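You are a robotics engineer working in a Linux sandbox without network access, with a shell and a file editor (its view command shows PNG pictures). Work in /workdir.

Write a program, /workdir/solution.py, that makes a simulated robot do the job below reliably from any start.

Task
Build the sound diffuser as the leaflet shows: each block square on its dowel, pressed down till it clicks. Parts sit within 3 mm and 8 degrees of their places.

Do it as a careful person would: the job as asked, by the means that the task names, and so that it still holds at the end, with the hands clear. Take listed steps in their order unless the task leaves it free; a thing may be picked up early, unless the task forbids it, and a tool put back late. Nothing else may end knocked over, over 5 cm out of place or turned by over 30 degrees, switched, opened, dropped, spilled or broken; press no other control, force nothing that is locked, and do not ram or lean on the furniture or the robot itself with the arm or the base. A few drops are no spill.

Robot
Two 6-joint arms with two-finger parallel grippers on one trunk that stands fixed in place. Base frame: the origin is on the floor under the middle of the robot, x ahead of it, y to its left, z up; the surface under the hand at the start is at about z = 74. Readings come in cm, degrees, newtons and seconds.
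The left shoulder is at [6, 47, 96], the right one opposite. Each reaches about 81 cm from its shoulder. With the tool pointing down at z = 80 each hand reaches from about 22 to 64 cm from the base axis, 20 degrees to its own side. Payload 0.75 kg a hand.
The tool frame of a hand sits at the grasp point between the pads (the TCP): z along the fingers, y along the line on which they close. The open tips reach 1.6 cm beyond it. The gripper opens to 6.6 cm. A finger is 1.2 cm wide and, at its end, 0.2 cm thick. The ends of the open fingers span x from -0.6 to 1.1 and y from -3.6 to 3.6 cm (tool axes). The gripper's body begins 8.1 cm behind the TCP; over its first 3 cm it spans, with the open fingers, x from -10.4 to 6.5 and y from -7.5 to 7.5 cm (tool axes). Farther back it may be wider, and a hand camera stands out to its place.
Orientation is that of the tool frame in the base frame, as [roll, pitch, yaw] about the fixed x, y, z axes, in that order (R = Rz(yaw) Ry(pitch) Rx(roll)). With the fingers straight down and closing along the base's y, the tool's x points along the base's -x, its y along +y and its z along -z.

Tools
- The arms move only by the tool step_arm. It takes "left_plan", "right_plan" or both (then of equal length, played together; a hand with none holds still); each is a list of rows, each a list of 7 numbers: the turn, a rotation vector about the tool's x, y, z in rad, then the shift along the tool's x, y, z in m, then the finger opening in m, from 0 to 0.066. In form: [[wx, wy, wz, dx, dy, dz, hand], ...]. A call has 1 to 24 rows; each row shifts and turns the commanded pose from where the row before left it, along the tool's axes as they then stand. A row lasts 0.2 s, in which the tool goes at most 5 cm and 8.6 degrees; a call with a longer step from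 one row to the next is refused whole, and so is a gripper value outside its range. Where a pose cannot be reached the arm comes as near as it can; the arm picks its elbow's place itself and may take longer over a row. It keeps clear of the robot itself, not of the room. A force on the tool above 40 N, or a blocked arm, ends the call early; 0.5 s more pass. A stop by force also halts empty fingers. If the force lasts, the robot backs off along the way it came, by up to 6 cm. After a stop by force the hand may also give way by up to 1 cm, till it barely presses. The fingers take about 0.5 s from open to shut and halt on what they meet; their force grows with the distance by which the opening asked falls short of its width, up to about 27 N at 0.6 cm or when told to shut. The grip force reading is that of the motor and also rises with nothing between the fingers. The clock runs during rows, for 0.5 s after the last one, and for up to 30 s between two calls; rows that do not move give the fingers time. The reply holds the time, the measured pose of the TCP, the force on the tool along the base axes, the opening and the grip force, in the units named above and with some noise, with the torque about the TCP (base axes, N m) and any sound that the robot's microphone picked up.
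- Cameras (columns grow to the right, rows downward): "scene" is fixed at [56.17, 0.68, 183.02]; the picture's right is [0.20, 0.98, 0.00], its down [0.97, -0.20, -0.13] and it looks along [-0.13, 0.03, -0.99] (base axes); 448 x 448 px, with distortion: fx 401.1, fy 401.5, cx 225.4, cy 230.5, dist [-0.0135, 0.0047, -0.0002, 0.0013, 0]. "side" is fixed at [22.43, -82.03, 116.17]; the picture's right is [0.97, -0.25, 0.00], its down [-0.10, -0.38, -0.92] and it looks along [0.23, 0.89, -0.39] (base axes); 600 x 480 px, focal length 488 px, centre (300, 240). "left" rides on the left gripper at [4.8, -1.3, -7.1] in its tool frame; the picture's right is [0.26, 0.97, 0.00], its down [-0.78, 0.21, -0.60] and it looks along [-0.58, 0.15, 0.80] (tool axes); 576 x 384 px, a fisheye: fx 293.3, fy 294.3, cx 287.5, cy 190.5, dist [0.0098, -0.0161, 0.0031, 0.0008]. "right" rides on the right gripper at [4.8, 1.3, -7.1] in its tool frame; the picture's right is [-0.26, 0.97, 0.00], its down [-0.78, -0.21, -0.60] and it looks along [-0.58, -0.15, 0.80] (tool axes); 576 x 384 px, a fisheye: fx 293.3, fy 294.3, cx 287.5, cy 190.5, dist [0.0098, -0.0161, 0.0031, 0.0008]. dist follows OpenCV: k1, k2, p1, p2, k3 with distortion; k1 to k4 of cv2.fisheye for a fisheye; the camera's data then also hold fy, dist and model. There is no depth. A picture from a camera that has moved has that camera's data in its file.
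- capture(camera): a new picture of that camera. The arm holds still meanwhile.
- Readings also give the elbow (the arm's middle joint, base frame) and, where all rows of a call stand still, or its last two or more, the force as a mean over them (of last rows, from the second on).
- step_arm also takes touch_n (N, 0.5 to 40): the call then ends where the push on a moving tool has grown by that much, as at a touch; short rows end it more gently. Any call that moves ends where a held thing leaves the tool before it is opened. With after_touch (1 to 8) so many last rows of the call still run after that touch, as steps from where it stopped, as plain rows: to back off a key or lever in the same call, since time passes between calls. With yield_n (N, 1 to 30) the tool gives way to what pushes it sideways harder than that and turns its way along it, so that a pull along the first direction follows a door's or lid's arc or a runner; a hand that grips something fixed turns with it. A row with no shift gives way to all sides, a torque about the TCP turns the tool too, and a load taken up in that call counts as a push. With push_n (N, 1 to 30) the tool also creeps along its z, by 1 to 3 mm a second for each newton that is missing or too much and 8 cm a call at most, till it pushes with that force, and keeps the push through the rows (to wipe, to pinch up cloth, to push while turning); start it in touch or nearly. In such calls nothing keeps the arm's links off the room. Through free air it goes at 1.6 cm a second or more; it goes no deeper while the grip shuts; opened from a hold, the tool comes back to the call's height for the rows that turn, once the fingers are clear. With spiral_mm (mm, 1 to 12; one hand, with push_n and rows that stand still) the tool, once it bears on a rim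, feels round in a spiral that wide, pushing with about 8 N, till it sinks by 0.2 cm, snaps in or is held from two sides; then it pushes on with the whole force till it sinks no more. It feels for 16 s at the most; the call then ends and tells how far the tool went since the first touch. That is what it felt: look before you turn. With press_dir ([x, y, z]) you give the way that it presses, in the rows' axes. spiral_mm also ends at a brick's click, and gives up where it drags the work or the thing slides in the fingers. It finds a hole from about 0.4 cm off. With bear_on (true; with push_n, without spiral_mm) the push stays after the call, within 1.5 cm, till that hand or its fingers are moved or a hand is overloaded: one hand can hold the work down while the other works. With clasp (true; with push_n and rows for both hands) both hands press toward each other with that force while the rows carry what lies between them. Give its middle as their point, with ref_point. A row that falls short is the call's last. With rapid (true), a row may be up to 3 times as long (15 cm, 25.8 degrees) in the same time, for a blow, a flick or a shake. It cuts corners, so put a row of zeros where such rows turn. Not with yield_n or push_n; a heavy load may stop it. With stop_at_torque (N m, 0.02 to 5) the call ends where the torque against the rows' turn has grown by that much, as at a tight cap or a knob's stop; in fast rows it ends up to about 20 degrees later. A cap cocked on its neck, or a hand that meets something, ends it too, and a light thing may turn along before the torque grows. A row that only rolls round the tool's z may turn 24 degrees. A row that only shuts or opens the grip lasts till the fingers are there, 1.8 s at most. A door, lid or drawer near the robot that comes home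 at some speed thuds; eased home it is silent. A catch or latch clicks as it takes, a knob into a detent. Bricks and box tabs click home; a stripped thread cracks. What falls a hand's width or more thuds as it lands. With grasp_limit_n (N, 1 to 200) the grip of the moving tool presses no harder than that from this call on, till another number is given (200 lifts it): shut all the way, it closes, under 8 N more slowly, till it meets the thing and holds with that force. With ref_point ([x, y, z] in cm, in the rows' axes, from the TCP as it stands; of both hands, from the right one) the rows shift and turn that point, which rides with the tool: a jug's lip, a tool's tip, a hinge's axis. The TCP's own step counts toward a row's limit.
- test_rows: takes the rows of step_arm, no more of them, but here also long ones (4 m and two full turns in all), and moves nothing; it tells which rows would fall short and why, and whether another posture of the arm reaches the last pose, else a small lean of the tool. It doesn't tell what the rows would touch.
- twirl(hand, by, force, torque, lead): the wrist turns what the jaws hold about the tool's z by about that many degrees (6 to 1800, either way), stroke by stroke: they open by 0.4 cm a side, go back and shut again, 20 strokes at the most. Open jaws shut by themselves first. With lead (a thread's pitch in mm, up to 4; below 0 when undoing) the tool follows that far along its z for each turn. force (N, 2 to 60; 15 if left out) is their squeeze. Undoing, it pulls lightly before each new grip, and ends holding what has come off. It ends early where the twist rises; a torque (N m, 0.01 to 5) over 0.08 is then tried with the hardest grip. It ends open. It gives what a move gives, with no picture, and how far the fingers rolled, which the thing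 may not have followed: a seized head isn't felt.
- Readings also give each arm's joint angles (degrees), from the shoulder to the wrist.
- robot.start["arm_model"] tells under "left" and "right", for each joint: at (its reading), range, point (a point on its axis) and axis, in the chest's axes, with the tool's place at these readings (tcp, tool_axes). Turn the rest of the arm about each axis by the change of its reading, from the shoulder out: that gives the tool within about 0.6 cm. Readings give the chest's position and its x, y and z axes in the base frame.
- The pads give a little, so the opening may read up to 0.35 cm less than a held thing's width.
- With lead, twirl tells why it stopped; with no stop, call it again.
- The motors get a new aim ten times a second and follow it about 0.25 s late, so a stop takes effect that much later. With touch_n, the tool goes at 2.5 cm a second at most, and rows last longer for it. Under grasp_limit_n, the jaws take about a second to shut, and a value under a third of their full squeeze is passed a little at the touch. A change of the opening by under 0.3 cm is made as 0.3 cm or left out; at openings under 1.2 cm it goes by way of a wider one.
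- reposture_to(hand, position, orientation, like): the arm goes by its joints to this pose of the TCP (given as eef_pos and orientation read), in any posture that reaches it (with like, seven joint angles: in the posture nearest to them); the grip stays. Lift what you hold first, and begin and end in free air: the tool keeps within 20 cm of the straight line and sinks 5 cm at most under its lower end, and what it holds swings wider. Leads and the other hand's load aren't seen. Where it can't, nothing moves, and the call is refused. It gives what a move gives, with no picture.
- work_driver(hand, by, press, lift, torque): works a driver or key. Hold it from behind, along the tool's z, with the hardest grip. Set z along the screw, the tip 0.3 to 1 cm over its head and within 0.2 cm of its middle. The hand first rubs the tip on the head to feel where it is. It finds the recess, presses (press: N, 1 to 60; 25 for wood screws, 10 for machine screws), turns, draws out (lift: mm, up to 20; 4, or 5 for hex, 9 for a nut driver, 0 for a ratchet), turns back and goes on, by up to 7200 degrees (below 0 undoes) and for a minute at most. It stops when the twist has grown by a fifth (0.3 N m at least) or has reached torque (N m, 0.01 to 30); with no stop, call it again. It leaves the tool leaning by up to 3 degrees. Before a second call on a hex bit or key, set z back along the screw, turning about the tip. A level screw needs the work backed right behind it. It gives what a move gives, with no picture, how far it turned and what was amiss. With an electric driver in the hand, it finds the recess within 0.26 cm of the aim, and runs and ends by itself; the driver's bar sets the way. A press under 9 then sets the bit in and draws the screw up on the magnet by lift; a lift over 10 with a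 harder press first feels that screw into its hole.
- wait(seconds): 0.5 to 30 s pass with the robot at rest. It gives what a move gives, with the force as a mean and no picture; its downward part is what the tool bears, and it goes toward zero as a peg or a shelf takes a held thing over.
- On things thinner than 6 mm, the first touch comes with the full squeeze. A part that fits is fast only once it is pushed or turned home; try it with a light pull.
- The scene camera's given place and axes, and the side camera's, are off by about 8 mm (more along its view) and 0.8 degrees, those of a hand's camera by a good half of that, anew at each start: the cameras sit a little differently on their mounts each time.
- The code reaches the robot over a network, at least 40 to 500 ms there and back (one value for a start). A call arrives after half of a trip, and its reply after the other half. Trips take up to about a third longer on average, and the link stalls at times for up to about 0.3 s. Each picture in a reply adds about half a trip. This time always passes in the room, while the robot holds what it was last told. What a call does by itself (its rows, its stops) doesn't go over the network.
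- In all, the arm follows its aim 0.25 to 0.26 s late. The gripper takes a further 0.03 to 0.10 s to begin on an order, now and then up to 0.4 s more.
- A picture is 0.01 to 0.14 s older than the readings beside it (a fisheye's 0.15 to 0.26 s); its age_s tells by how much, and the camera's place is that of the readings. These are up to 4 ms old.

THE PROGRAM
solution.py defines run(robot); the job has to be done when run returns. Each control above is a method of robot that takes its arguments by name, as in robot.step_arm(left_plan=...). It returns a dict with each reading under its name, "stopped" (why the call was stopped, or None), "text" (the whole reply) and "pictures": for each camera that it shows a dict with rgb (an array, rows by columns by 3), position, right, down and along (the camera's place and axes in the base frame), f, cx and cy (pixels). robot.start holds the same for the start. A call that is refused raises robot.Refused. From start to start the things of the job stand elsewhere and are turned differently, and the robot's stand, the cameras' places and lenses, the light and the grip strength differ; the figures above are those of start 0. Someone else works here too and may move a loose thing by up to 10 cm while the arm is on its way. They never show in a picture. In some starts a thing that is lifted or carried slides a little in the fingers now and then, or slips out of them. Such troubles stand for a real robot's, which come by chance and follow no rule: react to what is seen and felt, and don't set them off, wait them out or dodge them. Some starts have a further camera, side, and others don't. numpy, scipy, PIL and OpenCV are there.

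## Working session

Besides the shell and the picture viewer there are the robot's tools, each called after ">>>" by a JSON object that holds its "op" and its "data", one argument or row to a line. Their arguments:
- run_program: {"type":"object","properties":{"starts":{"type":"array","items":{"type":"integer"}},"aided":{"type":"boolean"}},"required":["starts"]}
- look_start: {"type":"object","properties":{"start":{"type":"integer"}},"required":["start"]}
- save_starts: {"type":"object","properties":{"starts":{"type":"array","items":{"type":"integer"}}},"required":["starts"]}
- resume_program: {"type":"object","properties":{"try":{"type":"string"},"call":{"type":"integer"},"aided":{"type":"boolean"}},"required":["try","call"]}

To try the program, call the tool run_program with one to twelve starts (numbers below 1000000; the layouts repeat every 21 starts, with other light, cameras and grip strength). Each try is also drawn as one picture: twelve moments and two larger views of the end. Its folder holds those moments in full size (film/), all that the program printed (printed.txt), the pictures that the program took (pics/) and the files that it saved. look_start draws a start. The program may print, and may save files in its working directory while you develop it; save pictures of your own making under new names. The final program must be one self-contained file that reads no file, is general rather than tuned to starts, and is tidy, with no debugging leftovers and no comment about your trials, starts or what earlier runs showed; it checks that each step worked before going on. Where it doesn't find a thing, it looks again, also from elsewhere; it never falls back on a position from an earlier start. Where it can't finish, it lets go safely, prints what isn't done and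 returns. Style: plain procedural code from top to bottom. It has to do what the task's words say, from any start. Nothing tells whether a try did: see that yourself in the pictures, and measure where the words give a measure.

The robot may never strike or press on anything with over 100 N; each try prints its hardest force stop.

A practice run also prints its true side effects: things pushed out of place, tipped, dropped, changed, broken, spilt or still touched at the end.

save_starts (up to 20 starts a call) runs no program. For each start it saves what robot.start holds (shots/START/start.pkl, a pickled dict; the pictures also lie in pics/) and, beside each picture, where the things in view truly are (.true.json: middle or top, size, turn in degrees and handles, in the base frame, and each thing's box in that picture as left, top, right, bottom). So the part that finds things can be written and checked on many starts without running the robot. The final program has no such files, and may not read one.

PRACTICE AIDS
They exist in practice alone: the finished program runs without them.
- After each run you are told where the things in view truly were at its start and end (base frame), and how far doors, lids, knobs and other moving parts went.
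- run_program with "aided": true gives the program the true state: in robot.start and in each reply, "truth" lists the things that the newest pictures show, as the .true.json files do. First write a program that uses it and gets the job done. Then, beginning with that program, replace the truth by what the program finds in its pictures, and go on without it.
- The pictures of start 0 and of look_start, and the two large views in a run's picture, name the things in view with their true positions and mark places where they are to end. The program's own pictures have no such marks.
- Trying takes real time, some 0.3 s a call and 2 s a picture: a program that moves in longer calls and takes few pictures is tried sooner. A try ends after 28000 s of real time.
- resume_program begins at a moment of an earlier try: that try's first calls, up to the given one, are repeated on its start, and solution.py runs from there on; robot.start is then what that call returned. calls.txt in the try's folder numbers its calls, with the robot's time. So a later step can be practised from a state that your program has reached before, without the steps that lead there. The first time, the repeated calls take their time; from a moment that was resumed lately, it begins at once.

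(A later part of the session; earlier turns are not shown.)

>>> {"op": "run_program", "data": {
  "starts": [260,261,262,263,264,265,266,267,268,269,270,271]
}}

```text
start 260: the program ran to its end; ended at 1314 s after 847 calls; force stops 0; side effects: none; picture: runs/028_start260/film.png
truly, at the start (base frame, cm): diffuser board middle [51.2, 6.9, 74.6], turned -84.0 degrees; cream diffuser block middle [30.9, 36.5, 75.2], turned 123.0 degrees; cream diffuser block middle [32.5, 3.3, 75.2], turned 5.0 degrees; cream diffuser block middle [35.8, -17.6, 75.2], turned -101.0 degrees; cream diffuser block middle [32.3, 10.4, 75.2], turned -91.0 degrees; orange diffuser block middle [58.2, 28.6, 76.0], turned 16.0 degrees; orange diffuser block middle [48.6, 24.0, 76.5], turned -93.0 degrees; orange diffuser block middle [56.4, 37.3, 76.0], turned -177.0 degrees; orange diffuser block middle [73.8, -19.5, 76.0], turned 53.0 degrees; teal diffuser block middle [35.2, 25.0, 76.0], turned 16.0 degrees; teal diffuser block middle [35.4, -9.5, 76.0], turned 126.0 degrees; teal diffuser block middle [47.6, 32.6, 76.0], turned -34.0 degrees; teal diffuser block middle [48.1, -19.7, 76.0], turned -60.0 degrees; brown diffuser block middle [45.1, 40.5, 76.0], turned -36.0 degrees; brown diffuser block middle [66.4, 43.6, 76.0], turned -141.0 degrees; brown diffuser block middle [50.5, -9.9, 76.0], turned 17.0 degrees
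truly, at the end (base frame, cm): diffuser board middle [50.5, 6.3, 74.6], turned -84.0 degrees; cream diffuser block middle [47.8, -0.3, 76.5], turned -84.0 degrees; cream diffuser block middle [43.2, 3.5, 76.5], turned -174.0 degrees; cream diffuser block middle [42.4, 11.8, 76.5], turned 96.0 degrees; cream diffuser block middle [55.4, 8.9, 76.5], turned -174.0 degrees; orange diffuser block middle [43.6, -0.7, 77.7], turned -175.0 degrees; orange diffuser block middle [56.2, 0.5, 77.7], turned -84.0 degrees; orange diffuser block middle [47.0, 8.1, 77.7], turned -175.0 degrees; orange diffuser block middle [50.8, 12.6, 77.7], turned 95.0 degrees; teal diffuser block middle [47.4, 3.9, 79.0], turned -175.0 degrees; teal diffuser block middle [52.0, 0.1, 79.0], turned -175.0 degrees; teal diffuser block middle [55.0, 13.0, 79.0], turned 96.0 degrees; teal diffuser block middle [42.8, 7.7, 79.0], turned -174.0 degrees; brown diffuser block middle [51.2, 8.5, 80.2], turned 96.0 degrees; brown diffuser block middle [55.8, 4.7, 80.2], turned 95.0 degrees; brown diffuser block middle [46.6, 12.2, 80.2], turned -174.0 degrees
all blocks have clicked home

start 261: the program ran to its end; ended at 1447 s after 862 calls; force stops 0; side effects: none; picture: runs/028_start261/film.png
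truly, at the start (base frame, cm): diffuser board middle [49.5, -3.0, 74.6], turned -90.0 degrees; cream diffuser block middle [42.1, 24.2, 75.2], turned -11.0 degrees; cream diffuser block middle [60.9, -29.4, 75.2], turned -50.0 degrees; cream diffuser block middle [30.6, -25.5, 75.2], turned -103.0 degrees; cream diffuser block middle [70.3, -28.4, 75.2], turned -26.0 degrees; orange diffuser block middle [49.2, 27.9, 76.0], turned -27.0 degrees; orange diffuser block middle [46.6, 12.3, 76.0], turned 138.0 degrees; orange diffuser block middle [31.9, -5.1, 76.0], turned -11.0 degrees; orange diffuser block middle [51.5, -19.8, 76.0], turned -147.0 degrees; teal diffuser block middle [39.4, 34.8, 76.0], turned 50.0 degrees; teal diffuser block middle [31.2, -17.2, 76.0], turned -19.0 degrees; teal diffuser block middle [35.9, 15.0, 76.0], turned -172.0 degrees; teal diffuser block middle [32.8, -34.8, 76.0], turned 117.0 degrees; brown diffuser block middle [58.6, 18.4, 76.0], turned -104.0 degrees; brown diffuser block middle [59.9, 34.9, 76.0], turned -142.0 degrees; brown diffuser block middle [41.4, -19.5, 76.0], turned -93.0 degrees
truly, at the end (base frame, cm): diffuser board middle [49.1, -3.7, 74.6], turned -89.0 degrees; cream diffuser block middle [41.6, 2.5, 76.5], turned -180.0 degrees; cream diffuser block middle [54.2, -1.5, 76.5], turned -89.0 degrees; cream diffuser block middle [41.7, -5.9, 76.5], turned 1.0 degrees; cream diffuser block middle [45.9, -10.0, 76.5], turned -180.0 degrees; orange diffuser block middle [50.0, 2.6, 77.7], turned -180.0 degrees; orange diffuser block middle [45.8, -1.6, 77.7], turned -180.0 degrees; orange diffuser block middle [54.3, -9.9, 77.7], turned -179.0 degrees; orange diffuser block middle [41.7, -10.1, 77.7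], turned -91.0 degrees; teal diffuser block middle [54.2, 2.7, 79.0], turned -179.0 degrees; teal diffuser block middle [41.6, -1.7, 79.0], turned -180.0 degrees; teal diffuser block middle [45.9, -5.8, 79.0], turned 2.0 degrees; teal diffuser block middle [50.1, -10.0, 79.0], turned -90.0 degrees; brown diffuser block middle [45.8, 2.6, 80.2], turned 91.0 degrees; brown diffuser block middle [50.0, -1.6, 80.2], turned 90.0 degrees; brown diffuser block middle [54.3, -5.7, 80.2], turned -179.0 degrees
all blocks have clicked home

start 262: the program ran to its end; ended at 1110 s after 830 calls; force stops 0; side effects: none; picture: runs/028_start262/film.png
truly, at the start (base frame, cm): diffuser board middle [46.5, 13.2, 74.6], turned -3.0 degrees; cream diffuser block middle [49.4, 36.0, 75.2], turned -40.0 degrees; cream diffuser block middle [31.8, 17.3, 75.2], turned 86.0 degrees; cream diffuser block middle [59.8, -9.4, 75.2], turned 165.0 degrees; cream diffuser block middle [31.1, 0.2, 75.2], turned -128.0 degrees; orange diffuser block middle [31.8, 9.6, 76.0], turned -178.0 degrees; orange diffuser block middle [36.5, 48.9, 76.0], turned 146.0 degrees; orange diffuser block middle [60.8, 13.9, 76.0], turned 70.0 degrees; orange diffuser block middle [45.8, -1.9, 76.0], turned 168.0 degrees; teal diffuser block middle [59.0, 33.8, 76.0], turned -34.0 degrees; teal diffuser block middle [33.3, -13.8, 76.0], turned -107.0 degrees; teal diffuser block middle [46.7, 45.2, 76.0], turned 86.0 degrees; teal diffuser block middle [56.4, -18.8, 76.0], turned -77.0 degrees; brown diffuser block middle [39.1, 30.8, 76.0], turned 161.0 degrees; brown diffuser block middle [57.4, 46.3, 76.0], turned 151.0 degrees; brown diffuser block middle [48.8, -9.4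, 76.0], turned -162.0 degrees
truly, at the end (base frame, cm): diffuser board middle [46.7, 13.1, 74.6], turned -4.0 degrees; cream diffuser block middle [39.9, 6.1, 76.5], turned -5.0 degrees; cream diffuser block middle [48.3, 5.5, 76.5], turned 176.0 degrees; cream diffuser block middle [45.0, 18.4, 76.5], turned 86.0 degrees; cream diffuser block middle [52.8, 9.3, 76.5], turned -4.0 degrees; orange diffuser block middle [44.4, 10.0, 77.7], turned 86.0 degrees; orange diffuser block middle [53.4, 17.7, 77.7], turned 87.0 degrees; orange diffuser block middle [40.5, 14.5, 77.7], turned 176.0 degrees; orange diffuser block middle [52.4, 5.2, 77.7], turned 86.0 degrees; teal diffuser block middle [40.8, 18.7, 79.0], turned 86.0 degrees; teal diffuser block middle [48.6, 9.7, 79.0], turned -94.0 degrees; teal diffuser block middle [53.1, 13.5, 79.0], turned 87.0 degrees; teal diffuser block middle [44.1, 5.8, 79.0], turned -94.0 degrees; brown diffuser block middle [40.2, 10.3, 80.2], turned 176.0 degrees; brown diffuser block middle [49.2, 18.0, 80.2], turned 85.0 degrees; brown diffuser block middle [44.7, 14.2, 80.2], turned -4.0 degrees
all blocks have clicked home

start 263: the program ran to its end; ended at 993 s after 843 calls; force stops 0; side effects: none; picture: runs/028_start263/film.png
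truly, at the start (base frame, cm): diffuser board middle [49.5, 7.0, 74.6], turned -90.0 degrees; cream diffuser block middle [32.5, 20.6, 75.2], turned -119.0 degrees; cream diffuser block middle [37.9, -11.8, 75.2], turned 96.0 degrees; cream diffuser block middle [50.8, -19.5, 75.2], turned 69.0 degrees; cream diffuser block middle [33.1, 2.4, 75.2], turned 64.0 degrees; orange diffuser block middle [32.7, 30.9, 76.0], turned -41.0 degrees; orange diffuser block middle [62.2, 35.2, 76.0], turned -12.0 degrees; orange diffuser block middle [31.8, 10.6, 76.0], turned -156.0 degrees; orange diffuser block middle [46.2, -11.8, 76.0], turned -74.0 degrees; teal diffuser block middle [49.8, 23.9, 76.0], turned -145.0 degrees; teal diffuser block middle [43.3, -25.6, 76.0], turned 86.0 degrees; teal diffuser block middle [59.5, 23.9, 76.0], turned -66.0 degrees; teal diffuser block middle [54.3, -7.7, 76.0], turned -174.0 degrees; brown diffuser block middle [40.5, 23.7, 76.0], turned 86.0 degrees; brown diffuser block middle [44.5, 35.9, 76.0], turned 92.0 degrees; brown diffuser block middle [68.0, -19.9, 76.0], turned 22.0 degrees
truly, at the end (base frame, cm): diffuser board middle [49.7, 7.6, 74.6], turned -92.0 degrees; cream diffuser block middle [54.9, 9.6, 76.5], turned 179.0 degrees; cream diffuser block middle [42.2, 5.8, 76.5], turned 178.0 degrees; cream diffuser block middle [42.4, 14.2, 76.5], turned -2.0 degrees; cream diffuser block middle [46.2, 1.5, 76.5], turned 87.0 degrees; orange diffuser block middle [42.0, 1.6, 77.7], turned 178.0 degrees; orange diffuser block middle [46.5, 9.8, 77.7], turned 178.0 degrees; orange diffuser block middle [50.8, 13.9, 77.7], turned 88.0 degrees; orange diffuser block middle [54.6, 1.2, 77.7], turned 177.0 degrees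; teal diffuser block middle [55.0, 13.8, 79.0], turned 88.0 degrees; teal diffuser block middle [50.4, 1.3, 79.0], turned -92.0 degrees; teal diffuser block middle [42.3, 10.0, 79.0], turned 178.0 degrees; teal diffuser block middle [46.3, 5.7, 79.0], turned 179.0 degrees; brown diffuser block middle [50.7, 9.7, 80.2], turned 89.0 degrees; brown diffuser block middle [54.7, 5.4, 80.2], turned 88.0 degrees; brown diffuser block middle [46.6, 14.0, 80.2], turned 89.0 degrees
all blocks have clicked home

start 264: the program ran to its end; ended at 1253 s after 923 calls; force stops 0; side effects: none; picture: runs/028_start264/film.png
truly, at the start (base frame, cm): diffuser board middle [49.5, -3.0, 74.6], turned -90.0 degrees; cream diffuser block middle [41.7, 28.3, 75.2], turned -25.0 degrees; cream diffuser block middle [47.7, -31.0, 75.2], turned -88.0 degrees; cream diffuser block middle [33.8, -28.9, 75.2], turned -125.0 degrees; cream diffuser block middle [34.9, -4.3, 75.2], turned 2.0 degrees; orange diffuser block middle [31.5, 25.4, 76.0], turned 176.0 degrees; orange diffuser block middle [54.6, 13.7, 76.0], turned 127.0 degrees; orange diffuser block middle [31.8, 15.3, 76.0], turned -139.0 degrees; orange diffuser block middle [42.4, -21.9, 76.0], turned -151.0 degrees; teal diffuser block middle [44.3, 37.2, 76.0], turned 163.0 degrees; teal diffuser block middle [31.2, -10.5, 76.0], turned -3.0 degrees; teal diffuser block middle [45.7, 18.8, 76.0], turned -72.0 degrees; teal diffuser block middle [52.8, -17.5, 76.0], turned -16.0 degrees; brown diffuser block middle [68.1, 25.4, 76.0], turned -4.0 degrees; brown diffuser block middle [33.4, 4.8, 76.0], turned -52.0 degrees; brown diffuser block middle [63.8, -34.8, 76.0], turned 115.0 degrees
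truly, at the end (base frame, cm): diffuser board middle [48.9, -3.1, 74.6], turned -90.0 degrees; cream diffuser block middle [41.4, 3.2, 76.5], turned 89.0 degrees; cream diffuser block middle [54.0, -1.0, 76.5], turned -89.0 degrees; cream diffuser block middle [41.4, -5.2, 76.5], turned 180.0 degrees; cream diffuser block middle [45.6, -9.4, 76.5], turned 0.0 degrees; orange diffuser block middle [45.6, -1.0, 77.7], turned 179.0 degrees; orange diffuser block middle [41.4, -9.4, 77.7], turned -89.0 degrees; orange diffuser block middle [54.0, -9.4, 77.7], turned -180.0 degrees; orange diffuser block middle [49.8, 3.2, 77.7], turned -90.0 degrees; teal diffuser block middle [54.0, 3.2, 79.0], turned -179.0 degrees; teal diffuser block middle [49.8, -9.4, 79.0], turned -90.0 degrees; teal diffuser block middle [41.4, -1.0, 79.0], turned 180.0 degrees; teal diffuser block middle [45.6, -5.2, 79.0], turned 90.0 degrees; brown diffuser block middle [45.6, 3.2, 80.2], turned 90.0 degrees; brown diffuser block middle [49.8, -1.0, 80.2], turned 90.0 degrees; brown diffuser block middle [54.0, -5.2, 80.2], turned 180.0 degrees
all blocks have clicked home

start 265: the program ran to its end; ended at 1022 s after 779 calls; force stops 0; side effects: none; picture: runs/028_start265/film.png
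truly, at the start (base frame, cm): diffuser board middle [49.5, -3.0, 74.6], turned -90.0 degrees; cream diffuser block middle [33.8, 3.2, 75.2], turned -59.0 degrees; cream diffuser block middle [34.9, -4.5, 75.2], turned -80.0 degrees; cream diffuser block middle [36.5, -29.6, 75.2], turned -51.0 degrees; cream diffuser block middle [31.1, -12.2, 75.2], turned 155.0 degrees; orange diffuser block middle [42.0, 36.7, 76.0], turned 61.0 degrees; orange diffuser block middle [33.1, 10.9, 76.0], turned 138.0 degrees; orange diffuser block middle [52.4, 11.6, 76.0], turned -57.0 degrees; orange diffuser block middle [42.2, -17.9, 76.0], turned 71.0 degrees; teal diffuser block middle [33.0, 22.6, 76.0], turned -79.0 degrees; teal diffuser block middle [32.8, -21.3, 76.0], turned -157.0 degrees; teal diffuser block middle [52.5, 23.3, 76.0], turned 80.0 degrees; teal diffuser block middle [50.9, -19.8, 76.0], turned 106.0 degrees; brown diffuser block middle [41.6, 18.3, 76.0], turned -72.0 degrees; brown diffuser block middle [61.6, 26.4, 76.0], turned 91.0 degrees; brown diffuser block middle [48.8, -34.5, 76.0], turned 107.0 degrees
truly, at the end (base frame, cm): diffuser board middle [49.0, -3.7, 74.6], turned -90.0 degrees; cream diffuser block middle [41.5, 2.6, 76.5], turned 90.0 degrees; cream diffuser block middle [54.1, -1.6, 76.5], turned -90.0 degrees; cream diffuser block middle [41.5, -5.8, 76.5], turned 0.0 degrees; cream diffuser block middle [45.7, -10.0, 76.5], turned -90.0 degrees; orange diffuser block middle [49.9, 2.6, 77.7], turned 89.0 degrees; orange diffuser block middle [45.7, -1.6, 77.7], turned 180.0 degrees; orange diffuser block middle [41.5, -10.0, 77.7], turned -90.0 degrees; orange diffuser block middle [54.1, -10.0, 77.7], turned -90.0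 degrees; teal diffuser block middle [41.5, -1.6, 79.0], turned 90.0 degrees; teal diffuser block middle [49.9, -10.0, 79.0], turned 90.0 degrees; teal diffuser block middle [54.1, 2.6, 79.0], turned -180.0 degrees; teal diffuser block middle [45.7, -5.8, 79.0], turned -90.0 degrees; brown diffuser block middle [45.7, 2.6, 80.2], turned 91.0 degrees; brown diffuser block middle [49.9, -1.6, 80.2], turned 90.0 degrees; brown diffuser block middle [54.1, -5.8, 80.2], turned -180.0 degrees
all blocks have clicked home

start 266: the program ran to its end; ended at 1200 s after 938 calls; force stops 0; side effects: none; picture: runs/028_start266/film.png
truly, at the start (base frame, cm): diffuser board middle [46.1, -3.6, 74.6], turned -99.0 degrees; cream diffuser block middle [39.5, 13.6, 75.2], turned 91.0 degrees; cream diffuser block middle [37.2, -25.9, 75.2], turned -85.0 degrees; cream diffuser block middle [36.5, -19.0, 75.2], turned 91.0 degrees; cream diffuser block middle [71.6, -29.9, 75.2], turned -47.0 degrees; orange diffuser block middle [53.0, 20.4, 76.0], turned 177.0 degrees; orange diffuser block middle [56.5, 27.6, 76.0], turned -7.0 degrees; orange diffuser block middle [30.7, 27.7, 76.0], turned 113.0 degrees; orange diffuser block middle [30.0, -14.1, 76.0], turned -106.0 degrees; teal diffuser block middle [39.8, 22.9, 76.0], turned 3.0 degrees; teal diffuser block middle [51.2, -20.8, 76.0], turned 179.0 degrees; teal diffuser block middle [60.5, 18.2, 76.0], turned 78.0 degrees; teal diffuser block middle [29.5, -35.6, 76.0], turned 99.0 degrees; brown diffuser block middle [72.9, 29.4, 76.0], turned 98.0 degrees; brown diffuser block middle [39.6, 33.6, 76.0], turned -157.0 degrees; brown diffuser block middle [46.2, -32.1, 76.0], turned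 83.0 degrees
truly, at the end (base frame, cm): diffuser board middle [45.4, -4.5, 74.6], turned -98.0 degrees; cream diffuser block middle [38.9, 2.8, 76.5], turned 171.0 degrees; cream diffuser block middle [37.7, -5.6, 76.5], turned -98.0 degrees; cream diffuser block middle [50.8, -3.2, 76.5], turned 82.0 degrees; cream diffuser block middle [41.3, -10.3, 76.5], turned -8.0 degrees; orange diffuser block middle [42.5, -2.0, 77.7], turned 172.0 degrees; orange diffuser block middle [49.6, -11.5, 77.7], turned -99.0 degrees; orange diffuser block middle [37.1, -9.7, 77.7], turned 171.0 degrees; orange diffuser block middle [47.2, 1.6, 77.7], turned -98.0 degrees; teal diffuser block middle [51.4, 1.0, 79.0], turned 172.0 degrees; teal diffuser block middle [45.4, -10.9, 79.0], turned -99.0 degrees; teal diffuser block middle [41.9, -6.1, 79.0], turned -98.0 degrees; teal diffuser block middle [38.3, -1.4, 79.0], turned 172.0 degrees; brown diffuser block middle [43.1, 2.2, 80.2], turned 82.0 degrees; brown diffuser block middle [46.6, -2.6, 80.2], turned 81.0 degrees; brown diffuser block middle [50.2, -7.3, 80.2], turned -98.0 degrees
all blocks have clicked home

start 267: the program ran to its end; ended at 1098 s after 775 calls; force stops 0; side effects: none; picture: runs/028_start267/film.png
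truly, at the start (base frame, cm): diffuser board middle [46.9, 6.3, 74.6], turned -79.0 degrees; cream diffuser block middle [36.1, 40.2, 75.2], turned -102.0 degrees; cream diffuser block middle [46.0, -25.0, 75.2], turned -32.0 degrees; cream diffuser block middle [34.2, -15.7, 75.2], turned -177.0 degrees; cream diffuser block middle [35.7, -24.3, 75.2], turned -179.0 degrees; orange diffuser block middle [49.9, 25.5, 76.0], turned 19.0 degrees; orange diffuser block middle [32.4, 24.2, 76.0], turned 69.0 degrees; orange diffuser block middle [40.3, 24.4, 76.0], turned -56.0 degrees; orange diffuser block middle [42.3, -16.2, 76.0], turned -21.0 degrees; teal diffuser block middle [44.6, 34.6, 76.0], turned -99.0 degrees; teal diffuser block middle [55.6, -24.8, 76.0], turned 122.0 degrees; teal diffuser block middle [67.1, 36.7, 76.0], turned 25.0 degrees; teal diffuser block middle [55.0, -10.1, 76.0], turned -20.0 degrees; brown diffuser block middle [56.8, 24.1, 79.0], turned -101.0 degrees; brown diffuser block middle [58.8, 31.6, 79.0], turned -91.0 degrees; brown diffuser block middle [67.7, -18.8, 76.0], turned 139.0 degrees
truly, at the end (base frame, cm): diffuser board middle [46.7, 6.7, 74.6], turned -80.0 degrees; cream diffuser block middle [44.5, -0.1, 76.5], turned 11.0 degrees; cream diffuser block middle [39.6, 3.3, 76.5], turned 10.0 degrees; cream diffuser block middle [51.3, 9.6, 76.5], turned -169.0 degrees; cream diffuser block middle [38.2, 11.6, 76.5], turned 10.0 degrees; orange diffuser block middle [46.5, 13.0, 77.7], turned 100.0 degrees; orange diffuser block middle [52.8, 1.3, 77.7], turned 100.0 degrees; orange diffuser block middle [43.1, 8.2, 77.7], turned 99.0 degrees; orange diffuser block middle [40.4, -0.8, 77.7], turned -81.0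 degrees; teal diffuser block middle [43.8, 4.0, 79.0], turned 100.0 degrees; teal diffuser block middle [48.6, 0.6, 79.0], turned -171.0 degrees; teal diffuser block middle [38.9, 7.5, 79.0], turned -170.0 degrees; teal diffuser block middle [50.6, 13.7, 79.0], turned -171.0 degrees; brown diffuser block middle [47.2, 8.9, 80.2], turned 10.0 degrees; brown diffuser block middle [52.1, 5.5, 80.2], turned -81.0 degrees; brown diffuser block middle [42.4, 12.3, 80.2], turned -171.0 degrees
all blocks have clicked home

start 268: the program ran to its end; ended at 1380 s after 864 calls; force stops 0; side effects: none; picture: runs/028_start268/film.png
truly, at the start (base frame, cm): diffuser board middle [44.5, 2.0, 74.6], turned -90.0 degrees; cream diffuser block middle [31.9, 18.9, 75.2], turned 77.0 degrees; cream diffuser block middle [28.1, 2.5, 75.2], turned -83.0 degrees; cream diffuser block middle [39.8, -28.0, 75.2], turned -148.0 degrees; cream diffuser block middle [37.0, -12.6, 75.2], turned 176.0 degrees; orange diffuser block middle [54.8, 18.7, 76.0], turned -135.0 degrees; orange diffuser block middle [28.7, 31.5, 76.0], turned 83.0 degrees; orange diffuser block middle [40.3, 34.2, 76.0], turned -70.0 degrees; orange diffuser block middle [39.9, -20.0, 76.0], turned 169.0 degrees; teal diffuser block middle [52.2, -12.0, 76.0], turned 156.0 degrees; teal diffuser block middle [28.8, -30.4, 76.0], turned 75.0 degrees; teal diffuser block middle [63.1, 30.2, 76.0], turned 162.0 degrees; teal diffuser block middle [30.3, -18.1, 76.0], turned -95.0 degrees; brown diffuser block middle [42.8, 24.9, 76.0], turned -169.0 degrees; brown diffuser block middle [50.8, 35.2, 76.0], turned 58.0 degrees; brown diffuser block middle [53.8, -23.1, 76.0], turned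 -170.0 degrees
truly, at the end (base frame, cm): diffuser board middle [44.2, 2.1, 74.6], turned -89.0 degrees; cream diffuser block middle [49.3, 4.3, 76.5], turned -178.0 degrees; cream diffuser block middle [36.8, -0.1, 76.5], turned 1.0 degrees; cream diffuser block middle [41.1, -4.2, 76.5], turned -179.0 degrees; cream diffuser block middle [36.6, 8.3, 76.5], turned -89.0 degrees; orange diffuser block middle [45.0, 8.5, 77.7], turned 91.0 degrees; orange diffuser block middle [40.9, 4.2, 77.7], turned -179.0 degrees; orange diffuser block middle [36.9, -4.3, 77.7], turned -179.0 degrees; orange diffuser block middle [49.5, -4.1, 77.7], turned -89.0 degrees; teal diffuser block middle [36.7, 4.1, 79.0], turned 90.0 degrees; teal diffuser block middle [41.0, 0.0, 79.0], turned -89.0 degrees; teal diffuser block middle [45.3, -4.1, 79.0], turned 92.0 degrees; teal diffuser block middle [49.2, 8.5, 79.0], turned 2.0 degrees; brown diffuser block middle [49.4, 0.1, 80.2], turned 91.0 degrees; brown diffuser block middle [45.1, 4.3, 80.2], turned -179.0 degrees; brown diffuser block middle [40.8, 8.4, 80.2], turned -178.0 degrees
all blocks have clicked home

start 269: the program ran to its end; ended at 1265 s after 839 calls; force stops 0; side effects: none; picture: runs/028_start269/film.png
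truly, at the start (base frame, cm): diffuser board middle [49.5, 2.0, 74.6], turned -90.0 degrees; cream diffuser block middle [57.2, 29.4, 75.2], turned 57.0 degrees; cream diffuser block middle [31.8, 6.0, 75.2], turned -175.0 degrees; cream diffuser block middle [32.9, -13.7, 75.2], turned 174.0 degrees; cream diffuser block middle [31.7, -2.2, 75.2], turned -59.0 degrees; orange diffuser block middle [51.1, 20.8, 76.0], turned -79.0 degrees; orange diffuser block middle [34.0, 15.2, 76.0], turned -80.0 degrees; orange diffuser block middle [42.8, 16.8, 76.0], turned -100.0 degrees; orange diffuser block middle [31.8, -22.6, 76.0], turned 135.0 degrees; teal diffuser block middle [47.5, 29.2, 76.0], turned -13.0 degrees; teal diffuser block middle [49.1, -13.8, 76.0], turned 46.0 degrees; teal diffuser block middle [59.8, 37.7, 76.0], turned -4.0 degrees; teal diffuser block middle [54.3, -23.4, 76.0], turned -80.0 degrees; brown diffuser block middle [42.1, 39.8, 76.0], turned -143.0 degrees; brown diffuser block middle [66.6, 29.4, 76.0], turned 73.0 degrees; brown diffuser block middle [43.7, -27.9, 76.0], turned -176.0 degrees
truly, at the end (base frame, cm): diffuser board middle [49.0, 2.0, 74.6], turned -91.0 degrees; cream diffuser block middle [41.6, 8.4, 76.5], turned -91.0 degrees; cream diffuser block middle [54.1, 4.0, 76.5], turned 179.0 degrees; cream diffuser block middle [41.5, 0.0, 76.5], turned -1.0 degrees; cream diffuser block middle [45.6, -4.3, 76.5], turned -91.0 degrees; orange diffuser block middle [41.4, -4.2, 77.7], turned 178.0 degrees; orange diffuser block middle [50.0, 8.3, 77.7], turned 178.0 degrees; orange diffuser block middle [45.7, 4.1, 77.7], turned 178.0 degrees; orange diffuser block middle [54.0, -4.4, 77.7], turned 179.0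 degrees; teal diffuser block middle [54.2, 8.2, 79.0], turned 90.0 degrees; teal diffuser block middle [49.8, -4.3, 79.0], turned -90.0 degrees; teal diffuser block middle [41.5, 4.2, 79.0], turned 179.0 degrees; teal diffuser block middle [45.7, -0.1, 79.0], turned 180.0 degrees; brown diffuser block middle [49.9, 4.1, 80.2], turned 88.0 degrees; brown diffuser block middle [45.8, 8.3, 80.2], turned 89.0 degrees; brown diffuser block middle [54.1, -0.2, 80.2], turned -89.0 degrees
all blocks have clicked home

start 270: the program ran to its end; ended at 1197 s after 822 calls; force stops 0; side effects: none; picture: runs/028_start270/film.png
truly, at the start (base frame, cm): diffuser board middle [49.5, 12.0, 74.6], turned -90.0 degrees; cream diffuser block middle [57.0, 36.3, 75.2], turned 99.0 degrees; cream diffuser block middle [46.6, -12.3, 75.2], turned 45.0 degrees; cream diffuser block middle [56.2, -17.2, 75.2], turned 171.0 degrees; cream diffuser block middle [51.7, -2.9, 75.2], turned -137.0 degrees; orange diffuser block middle [45.3, 35.6, 76.0], turned 85.0 degrees; orange diffuser block middle [31.3, 3.6, 76.0], turned 80.0 degrees; orange diffuser block middle [32.3, 37.7, 76.0], turned -165.0 degrees; orange diffuser block middle [58.4, -6.9, 76.0], turned -95.0 degrees; teal diffuser block middle [67.1, 37.8, 76.0], turned -58.0 degrees; teal diffuser block middle [32.1, 17.4, 76.0], turned -6.0 degrees; teal diffuser block middle [37.2, 29.5, 76.0], turned -150.0 degrees; teal diffuser block middle [31.7, -7.1, 76.0], turned -48.0 degrees; brown diffuser block middle [55.1, 26.8, 76.0], turned 148.0 degrees; brown diffuser block middle [55.8, 47.9, 76.0], turned 168.0 degrees; brown diffuser block middle [41.6, -1.2, 76.0], turned 162.0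 degrees
truly, at the end (base frame, cm): diffuser board middle [49.5, 11.4, 74.6], turned -91.0 degrees; cream diffuser block middle [54.6, 13.4, 76.5], turned -1.0 degrees; cream diffuser block middle [41.9, 9.4, 76.6], turned -1.0 degrees; cream diffuser block middle [46.1, 5.2, 76.5], turned -91.0 degrees; cream diffuser block middle [42.1, 17.8, 76.5], turned 179.0 degrees; orange diffuser block middle [54.5, 5.0, 77.7], turned 179.0 degrees; orange diffuser block middle [50.5, 17.7, 77.7], turned 89.0 degrees; orange diffuser block middle [46.2, 13.6, 77.7], turned 178.0 degrees; orange diffuser block middle [41.9, 5.2, 77.7], turned -91.0 degrees; teal diffuser block middle [42.0, 13.6, 79.0], turned 179.0 degrees; teal diffuser block middle [46.1, 9.4, 79.0], turned -91.0 degrees; teal diffuser block middle [54.7, 17.6, 79.0], turned 179.0 degrees; teal diffuser block middle [50.3, 5.1, 79.0], turned -91.0 degrees; brown diffuser block middle [50.4, 13.5, 80.2], turned 89.0 degrees; brown diffuser block middle [54.5, 9.2, 80.2], turned 88.0 degrees; brown diffuser block middle [46.3, 17.8, 80.2], turned 90.0 degrees
all blocks have clicked home

start 271: the program ran to its end; ended at 1212 s after 800 calls; force stops 0; side effects: none; picture: runs/028_start271/film.png
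truly, at the start (base frame, cm): diffuser board middle [49.5, 12.0, 74.6], turned -90.0 degrees; cream diffuser block middle [50.4, 26.5, 75.2], turned 104.0 degrees; cream diffuser block middle [44.9, -13.1, 75.2], turned 161.0 degrees; cream diffuser block middle [31.0, -12.4, 75.2], turned -56.0 degrees; cream diffuser block middle [32.6, 7.9, 75.2], turned -166.0 degrees; orange diffuser block middle [59.1, 36.8, 76.0], turned 162.0 degrees; orange diffuser block middle [71.3, 41.9, 76.0], turned 93.0 degrees; orange diffuser block middle [58.8, 26.4, 76.0], turned -67.0 degrees; orange diffuser block middle [58.8, -7.2, 76.0], turned -121.0 degrees; teal diffuser block middle [29.7, 45.1, 76.0], turned -2.0 degrees; teal diffuser block middle [44.0, -3.1, 76.0], turned 163.0 degrees; teal diffuser block middle [39.8, 45.8, 76.0], turned 77.0 degrees; teal diffuser block middle [36.4, -19.8, 76.0], turned 82.0 degrees; brown diffuser block middle [50.0, 47.2, 76.0], turned -35.0 degrees; brown diffuser block middle [36.3, 30.2, 76.0], turned 101.0 degrees; brown diffuser block middle [34.1, -2.8, 76.0], turned 87.0 degrees
truly, at the end (base frame, cm): diffuser board middle [49.5, 12.2, 74.6], turned -91.0 degrees; cream diffuser block middle [54.6, 14.2, 76.5], turned -92.0 degrees; cream diffuser block middle [42.1, 18.6, 76.5], turned -91.0 degrees; cream diffuser block middle [42.0, 10.2, 76.5], turned -1.0 degrees; cream diffuser block middle [46.1, 5.9, 76.5], turned -92.0 degrees; orange diffuser block middle [54.5, 5.8, 77.7], turned 179.0 degrees; orange diffuser block middle [46.2, 14.3, 77.7], turned 178.0 degrees; orange diffuser block middle [50.5, 18.5, 77.7], turned 89.0 degrees; orange diffuser block middle [41.9, 6.0, 77.7], turned -90.0 degrees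; teal diffuser block middle [54.7, 18.4, 79.0], turned 89.0 degrees; teal diffuser block middle [42.0, 14.4, 79.0], turned 179.0 degrees; teal diffuser block middle [46.1, 10.1, 79.0], turned -91.0 degrees; teal diffuser block middle [50.3, 5.9, 79.0], turned -91.0 degrees; brown diffuser block middle [50.4, 14.3, 80.2], turned 89.0 degrees; brown diffuser block middle [54.5, 10.0, 80.2], turned 89.0 degrees; brown diffuser block middle [46.3, 18.5, 80.2], turned -91.0 degrees
all blocks have clicked home
```

```bash
cd /workdir; md5sum solution.py runs/028_start260/solution.py
for f in runs/028_*; do echo "$f reposture: $(grep -c reposture $f/calls.txt) $(grep reposture $f/calls.txt | cut -d' ' -f1-2 | tr '\n' ';') printed: $(cat $f/printed.txt | tr '\n' '|')"; done
cat > t68.py <<'E'
# end states of run 028 as the reply gave them: board x y yaw, then cream(4) orange(4) teal(4) brown(3) as x y z yaw
import numpy as np
D={260:"50.5 6.3 -84|47.8 -0.3 76.5 -84,43.2 3.5 76.5 -174,42.4 11.8 76.5 96,55.4 8.9 76.5 -174,43.6 -0.7 77.7 -175,56.2 0.5 77.7 -84,47.0 8.1 77.7 -175,50.8 12.6 77.7 95,47.4 3.9 79 -175,52.0 0.1 79 -175,55.0 13.0 79 96,42.8 7.7 79 -174,51.2 8.5 80.2 96,55.8 4.7 80.2 95,46.6 12.2 80.2 -174",
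261:"49.1 -3.7 -89|41.6 2.5 76.5 -180,54.2 -1.5 76.5 -89,41.7 -5.9 76.5 1,45.9 -10.0 76.5 -180,50.0 2.6 77.7 -180,45.8 -1.6 77.7 -180,54.3 -9.9 77.7 -179,41.7 -10.1 77.7 -91,54.2 2.7 79 -179,41.6 -1.7 79 -180,45.9 -5.8 79 2,50.1 -10.0 79 -90,45.8 2.6 80.2 91,50.0 -1.6 80.2 90,54.3 -5.7 80.2 -179",
262:"46.7 13.1 -4|39.9 6.1 76.5 -5,48.3 5.5 76.5 176,45.0 18.4 76.5 86,52.8 9.3 76.5 -4,44.4 10.0 77.7 86,53.4 17.7 77.7 87,40.5 14.5 77.7 176,52.4 5.2 77.7 86,40.8 18.7 79 86,48.6 9.7 79 -94,53.1 13.5 79 87,44.1 5.8 79 -94,40.2 10.3 80.2 176,49.2 18.0 80.2 85,44.7 14.2 80.2 -4",
263:"49.7 7.6 -92|54.9 9.6 76.5 179,42.2 5.8 76.5 178,42.4 14.2 76.5 -2,46.2 1.5 76.5 87,42.0 1.6 77.7 178,46.5 9.8 77.7 178,50.8 13.9 77.7 88,54.6 1.2 77.7 177,55.0 13.8 79 88,50.4 1.3 79 -92,42.3 10.0 79 178,46.3 5.7 79 179,50.7 9.7 80.2 89,54.7 5.4 80.2 88,46.6 14.0 80.2 89",
264:"48.9 -3.1 -90|41.4 3.2 76.5 89,54.0 -1.0 76.5 -89,41.4 -5.2 76.5 180,45.6 -9.4 76.5 0,45.6 -1.0 77.7 179,41.4 -9.4 77.7 -89,54.0 -9.4 77.7 -180,49.8 3.2 77.7 -90,54.0 3.2 79 -179,49.8 -9.4 79 -90,41.4 -1.0 79 180,45.6 -5.2 79 90,45.6 3.2 80.2 90,49.8 -1.0 80.2 90,54.0 -5.2 80.2 180",
265:"49.0 -3.7 -90|41.5 2.6 76.5 90,54.1 -1.6 76.5 -90,41.5 -5.8 76.5 0,45.7 -10.0 76.5 -90,49.9 2.6 77.7 89,45.7 -1.6 77.7 180,41.5 -10.0 77.7 -90,54.1 -10.0 77.7 -90,41.5 -1.6 79 90,49.9 -10.0 79 90,54.1 2.6 79 -180,45.7 -5.8 79 -90,45.7 2.6 80.2 91,49.9 -1.6 80.2 90,54.1 -5.8 80.2 -180",
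266:"45.4 -4.5 -98|38.9 2.8 76.5 171,37.7 -5.6 76.5 -98,50.8 -3.2 76.5 82,41.3 -10.3 76.5 -8,42.5 -2.0 77.7 172,49.6 -11.5 77.7 -99,37.1 -9.7 77.7 171,47.2 1.6 77.7 -98,51.4 1.0 79 172,45.4 -10.9 79 -99,41.9 -6.1 79 -98,38.3 -1.4 79 172,43.1 2.2 80.2 82,46.6 -2.6 80.2 81,50.2 -7.3 80.2 -98",
267:"46.7 6.7 -80|44.5 -0.1 76.5 11,39.6 3.3 76.5 10,51.3 9.6 76.5 -169,38.2 11.6 76.5 10,46.5 13.0 77.7 100,52.8 1.3 77.7 100,43.1 8.2 77.7 99,40.4 -0.8 77.7 -81,43.8 4.0 79 100,48.6 0.6 79 -171,38.9 7.5 79 -170,50.6 13.7 79 -171,47.2 8.9 80.2 10,52.1 5.5 80.2 -81,42.4 12.3 80.2 -171",
268:"44.2 2.1 -89|49.3 4.3 76.5 -178,36.8 -0.1 76.5 1,41.1 -4.2 76.5 -179,36.6 8.3 76.5 -89,45.0 8.5 77.7 91,40.9 4.2 77.7 -179,36.9 -4.3 77.7 -179,49.5 -4.1 77.7 -89,36.7 4.1 79 90,41.0 0.0 79 -89,45.3 -4.1 79 92,49.2 8.5 79 2,49.4 0.1 80.2 91,45.1 4.3 80.2 -179,40.8 8.4 80.2 -178",
269:"49.0 2.0 -91|41.6 8.4 76.5 -91,54.1 4.0 76.5 179,41.5 0.0 76.5 -1,45.6 -4.3 76.5 -91,41.4 -4.2 77.7 178,50.0 8.3 77.7 178,45.7 4.1 77.7 178,54.0 -4.4 77.7 179,54.2 8.2 79 90,49.8 -4.3 79 -90,41.5 4.2 79 179,45.7 -0.1 79 180,49.9 4.1 80.2 88,45.8 8.3 80.2 89,54.1 -0.2 80.2 -89",
270:"49.5 11.4 -91|54.6 13.4 76.5 -1,41.9 9.4 76.6 -1,46.1 5.2 76.5 -91,42.1 17.8 76.5 179,54.5 5.0 77.7 179,50.5 17.7 77.7 89,46.2 13.6 77.7 178,41.9 5.2 77.7 -91,42.0 13.6 79 179,46.1 9.4 79 -91,54.7 17.6 79 179,50.3 5.1 79 -91,50.4 13.5 80.2 89,54.5 9.2 80.2 88,46.3 17.8 80.2 90",
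271:"49.5 12.2 -91|54.6 14.2 76.5 -92,42.1 18.6 76.5 -91,42.0 10.2 76.5 -1,46.1 5.9 76.5 -92,54.5 5.8 77.7 179,46.2 14.3 77.7 178,50.5 18.5 77.7 89,41.9 6.0 77.7 -90,54.7 18.4 79 89,42.0 14.4 79 179,46.1 10.1 79 -91,50.3 5.9 79 -91,50.4 14.3 80.2 89,54.5 10.0 80.2 89,46.3 18.5 80.2 -91"}
PLAN=("TCBO","OB-T","BOTC","CTCO");LEN=dict(C=2.5,O=5,T=7.5,B=10)
for s,t in D.items():
    b,r=t.split('|');x,y,a=map(float,b.split());h=np.radians(a+90);R=np.array([[np.cos(h),-np.sin(h)],[np.sin(h),np.cos(h)]])
    off,turn,cells=[],[],set()
    for k,v in zip("CCCCOOOOTTTTBBB",r.split(',')):
        v=np.array(v.split(),float)
        d,c=min((np.linalg.norm(v[:3]-np.r_[[x,y]+R@[(1.5-i)*4.2-1.2,(1.5-j)*4.2],75.2+LEN[k]/2]),(i,j)) for i in range(4) for j in range(4) if PLAN[i][j]==k)
        off.append(10*d);turn.append(abs((v[3]-a+45)%90-45));cells.add(c)
    print(s,'cells',len(cells),'worst %.1f mm, %.0f deg'%(max(off),max(turn)))
E
python3 t68.py
```

```text
945f1901626ed746444948be2f6d1295  solution.py
945f1901626ed746444948be2f6d1295  runs/028_start260/solution.py
runs/028_start260 reposture: 0  printed: all blocks have clicked home|
runs/028_start261 reposture: 0  printed: all blocks have clicked home|
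runs/028_start262 reposture: 0  printed: all blocks have clicked home|
runs/028_start263 reposture: 0  printed: all blocks have clicked home|
runs/028_start264 reposture: 3 33 63.5;400 590.8;669 940.7; printed: all blocks have clicked home|
runs/028_start265 reposture: 0  printed: all blocks have clicked home|
runs/028_start266 reposture: 2 385 534.0;445 620.2; printed: all blocks have clicked home|
runs/028_start267 reposture: 0  printed: all blocks have clicked home|
runs/028_start268 reposture: 1 196 351.1; printed: all blocks have clicked home|
runs/028_start269 reposture: 0  printed: all blocks have clicked home|
runs/028_start270 reposture: 0  printed: all blocks have clicked home|
runs/028_start271 reposture: 0  printed: all blocks have clicked home|
260 cells 15 worst 1.4 mm, 1 deg
261 cells 15 worst 1.2 mm, 2 deg
262 cells 15 worst 1.0 mm, 1 deg
263 cells 15 worst 1.0 mm, 1 deg
264 cells 15 worst 0.5 mm, 1 deg
265 cells 15 worst 0.5 mm, 1 deg
266 cells 15 worst 1.0 mm, 1 deg
267 cells 15 worst 1.1 mm, 1 deg
268 cells 15 worst 1.3 mm, 1 deg
269 cells 15 worst 0.8 mm, 2 deg
270 cells 15 worst 1.7 mm, 1 deg
271 cells 15 worst 1.0 mm, 1 deg
```

View /workdir/runs/028_start270/film.png

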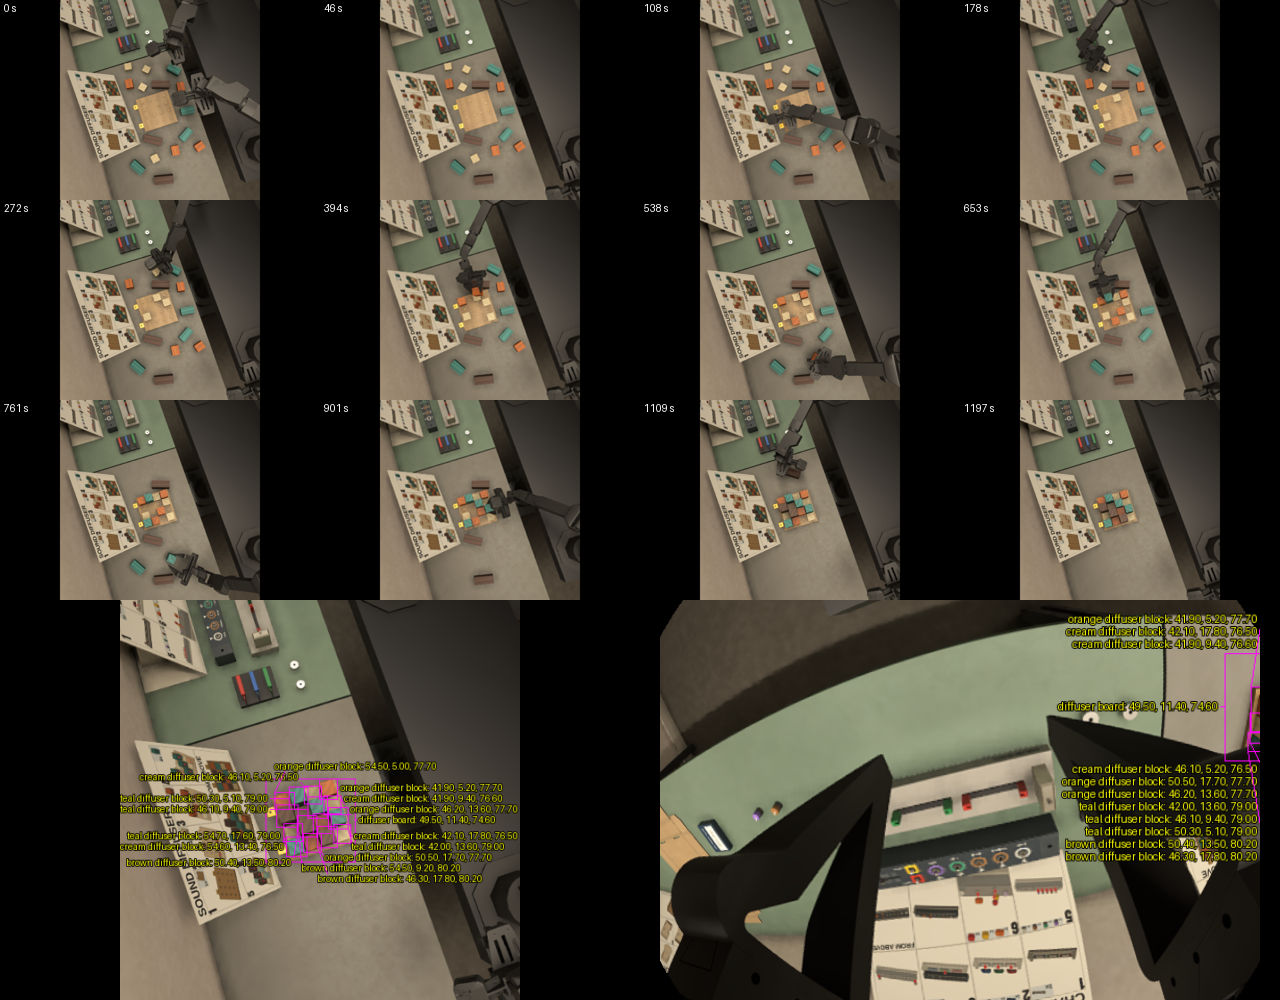

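```bash
cd /workdir && md5sum solution.py && wc -l solution.py && cat t59.py && ls runs | tail -15 && ls runs/028_start264 && for s in 264 266 268; do echo == $s; grep -n -i "reposture\|stop" runs/028_start$s/calls.txt | head -20; done
```

```text
945f1901626ed746444948be2f6d1295  solution.py
2302 solution.py
# list the pictures of a final-build run with the tool place: folder a b
from dev import *
import sys
F=sys.argv[1];P=run_pics(F)
caps=[l.split() for l in open(F+'/calls.txt') if 'capture' in l]
for n in range(int(sys.argv[2]),min(int(sys.argv[3]),len(P))):
    j=json.load(open(P[n][:-4]+'.json'))
    print(n,P[n].split('/')[-1],'call',caps[n][0],'t',caps[n][1],np.round(j['position'],1))
027_start257
027_start258
027_start259
028_start260
028_start261
028_start262
028_start263
028_start264
028_start265
028_start266
028_start267
028_start268
028_start269
028_start270
028_start271
calls.txt
film
film.png
pics
printed.txt
solution.py
== 264
33:33 63.5 s reposture_to
400:400 590.8 s reposture_to
669:669 940.7 s reposture_to
== 266
385:385 534.0 s reposture_to
445:445 620.2 s reposture_to
== 268
196:196 351.1 s reposture_to
```

```bash
cd /workdir && for s in 264 266 268; do echo == $s; cat runs/028_start$s/printed.txt | head -60; ls runs/028_start$s/pics | wc -l; done
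```

```text
== 264
all blocks have clicked home
426
== 266
all blocks have clicked home
434
== 268
all blocks have clicked home
380
```

```bash
cd /workdir && grep -n "reposture_to" -B14 -A10 solution.py | head -120; sed -n 24,48p runs/028_start264/calls.txt; head -3 runs/028_start264/calls.txt
```

```text
815-    aim = arm["q"] - arm["droop"] + newtons * lever / STIFFNESS + arm["friction"] * np.clip(lever * 20, -1, 1)
816-    now = inverse(arm, arm["aim"])
817-    send(arm, forward(arm, np.array([(now + aim) / 2, aim, aim])))
818-
819-
820-def ease_off(arm):
821-    send(arm, [forward(arm, arm["q"] - arm["droop"])] * 2)
822-
823-
824-def get_in_step(arm):
825-    """After a stop, give the robot a whole pose again, so that the rows start from a known one."""
826-    T = forward(arm, arm["q"] - arm["droop"])
827-    angles = Rotation.from_matrix(T[:3, :3]).as_euler("xyz", degrees=True)
828-    try:
829:        reply = arm["robot"].reposture_to(hand=arm["name"], position=T[:3, 3].tolist(), orientation=angles.tolist(),
830-                                          like=np.insert(arm["q"] / RAD, 2, 0).tolist())
831-    except arm["robot"].Refused:
832-        return
833-    note_reply(arm, reply)
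834-    arm["aim"], arm["in_step"] = read_pose(reply, arm["name"]) if reply["stopped"] else T, not reply["stopped"]
835-
836-
837-# ---------------------------------------------------------------- pictures: finding things
838-
839-def coarse(view, image):
24 52.1 s step_arm
25 53.0 s step_arm
26 53.1 s capture
27 55.3 s step_arm
28 56.5 s step_arm
29 57.4 s step_arm
30 59.2 s step_arm
31 59.3 s capture
32 62.6 s step_arm
33 63.5 s reposture_to
34 64.5 s step_arm
35 66.6 s step_arm
36 66.7 s capture
37 72.4 s step_arm
38 72.5 s capture
39 78.2 s step_arm
40 78.3 s capture
41 84.7 s step_arm
42 87.5 s step_arm
43 87.7 s capture
44 89.4 s step_arm
45 89.6 s capture
46 95.0 s step_arm
47 95.2 s capture
48 101.5 s step_arm
1 3.4 s step_arm
2 6.1 s step_arm
3 6.2 s capture
```

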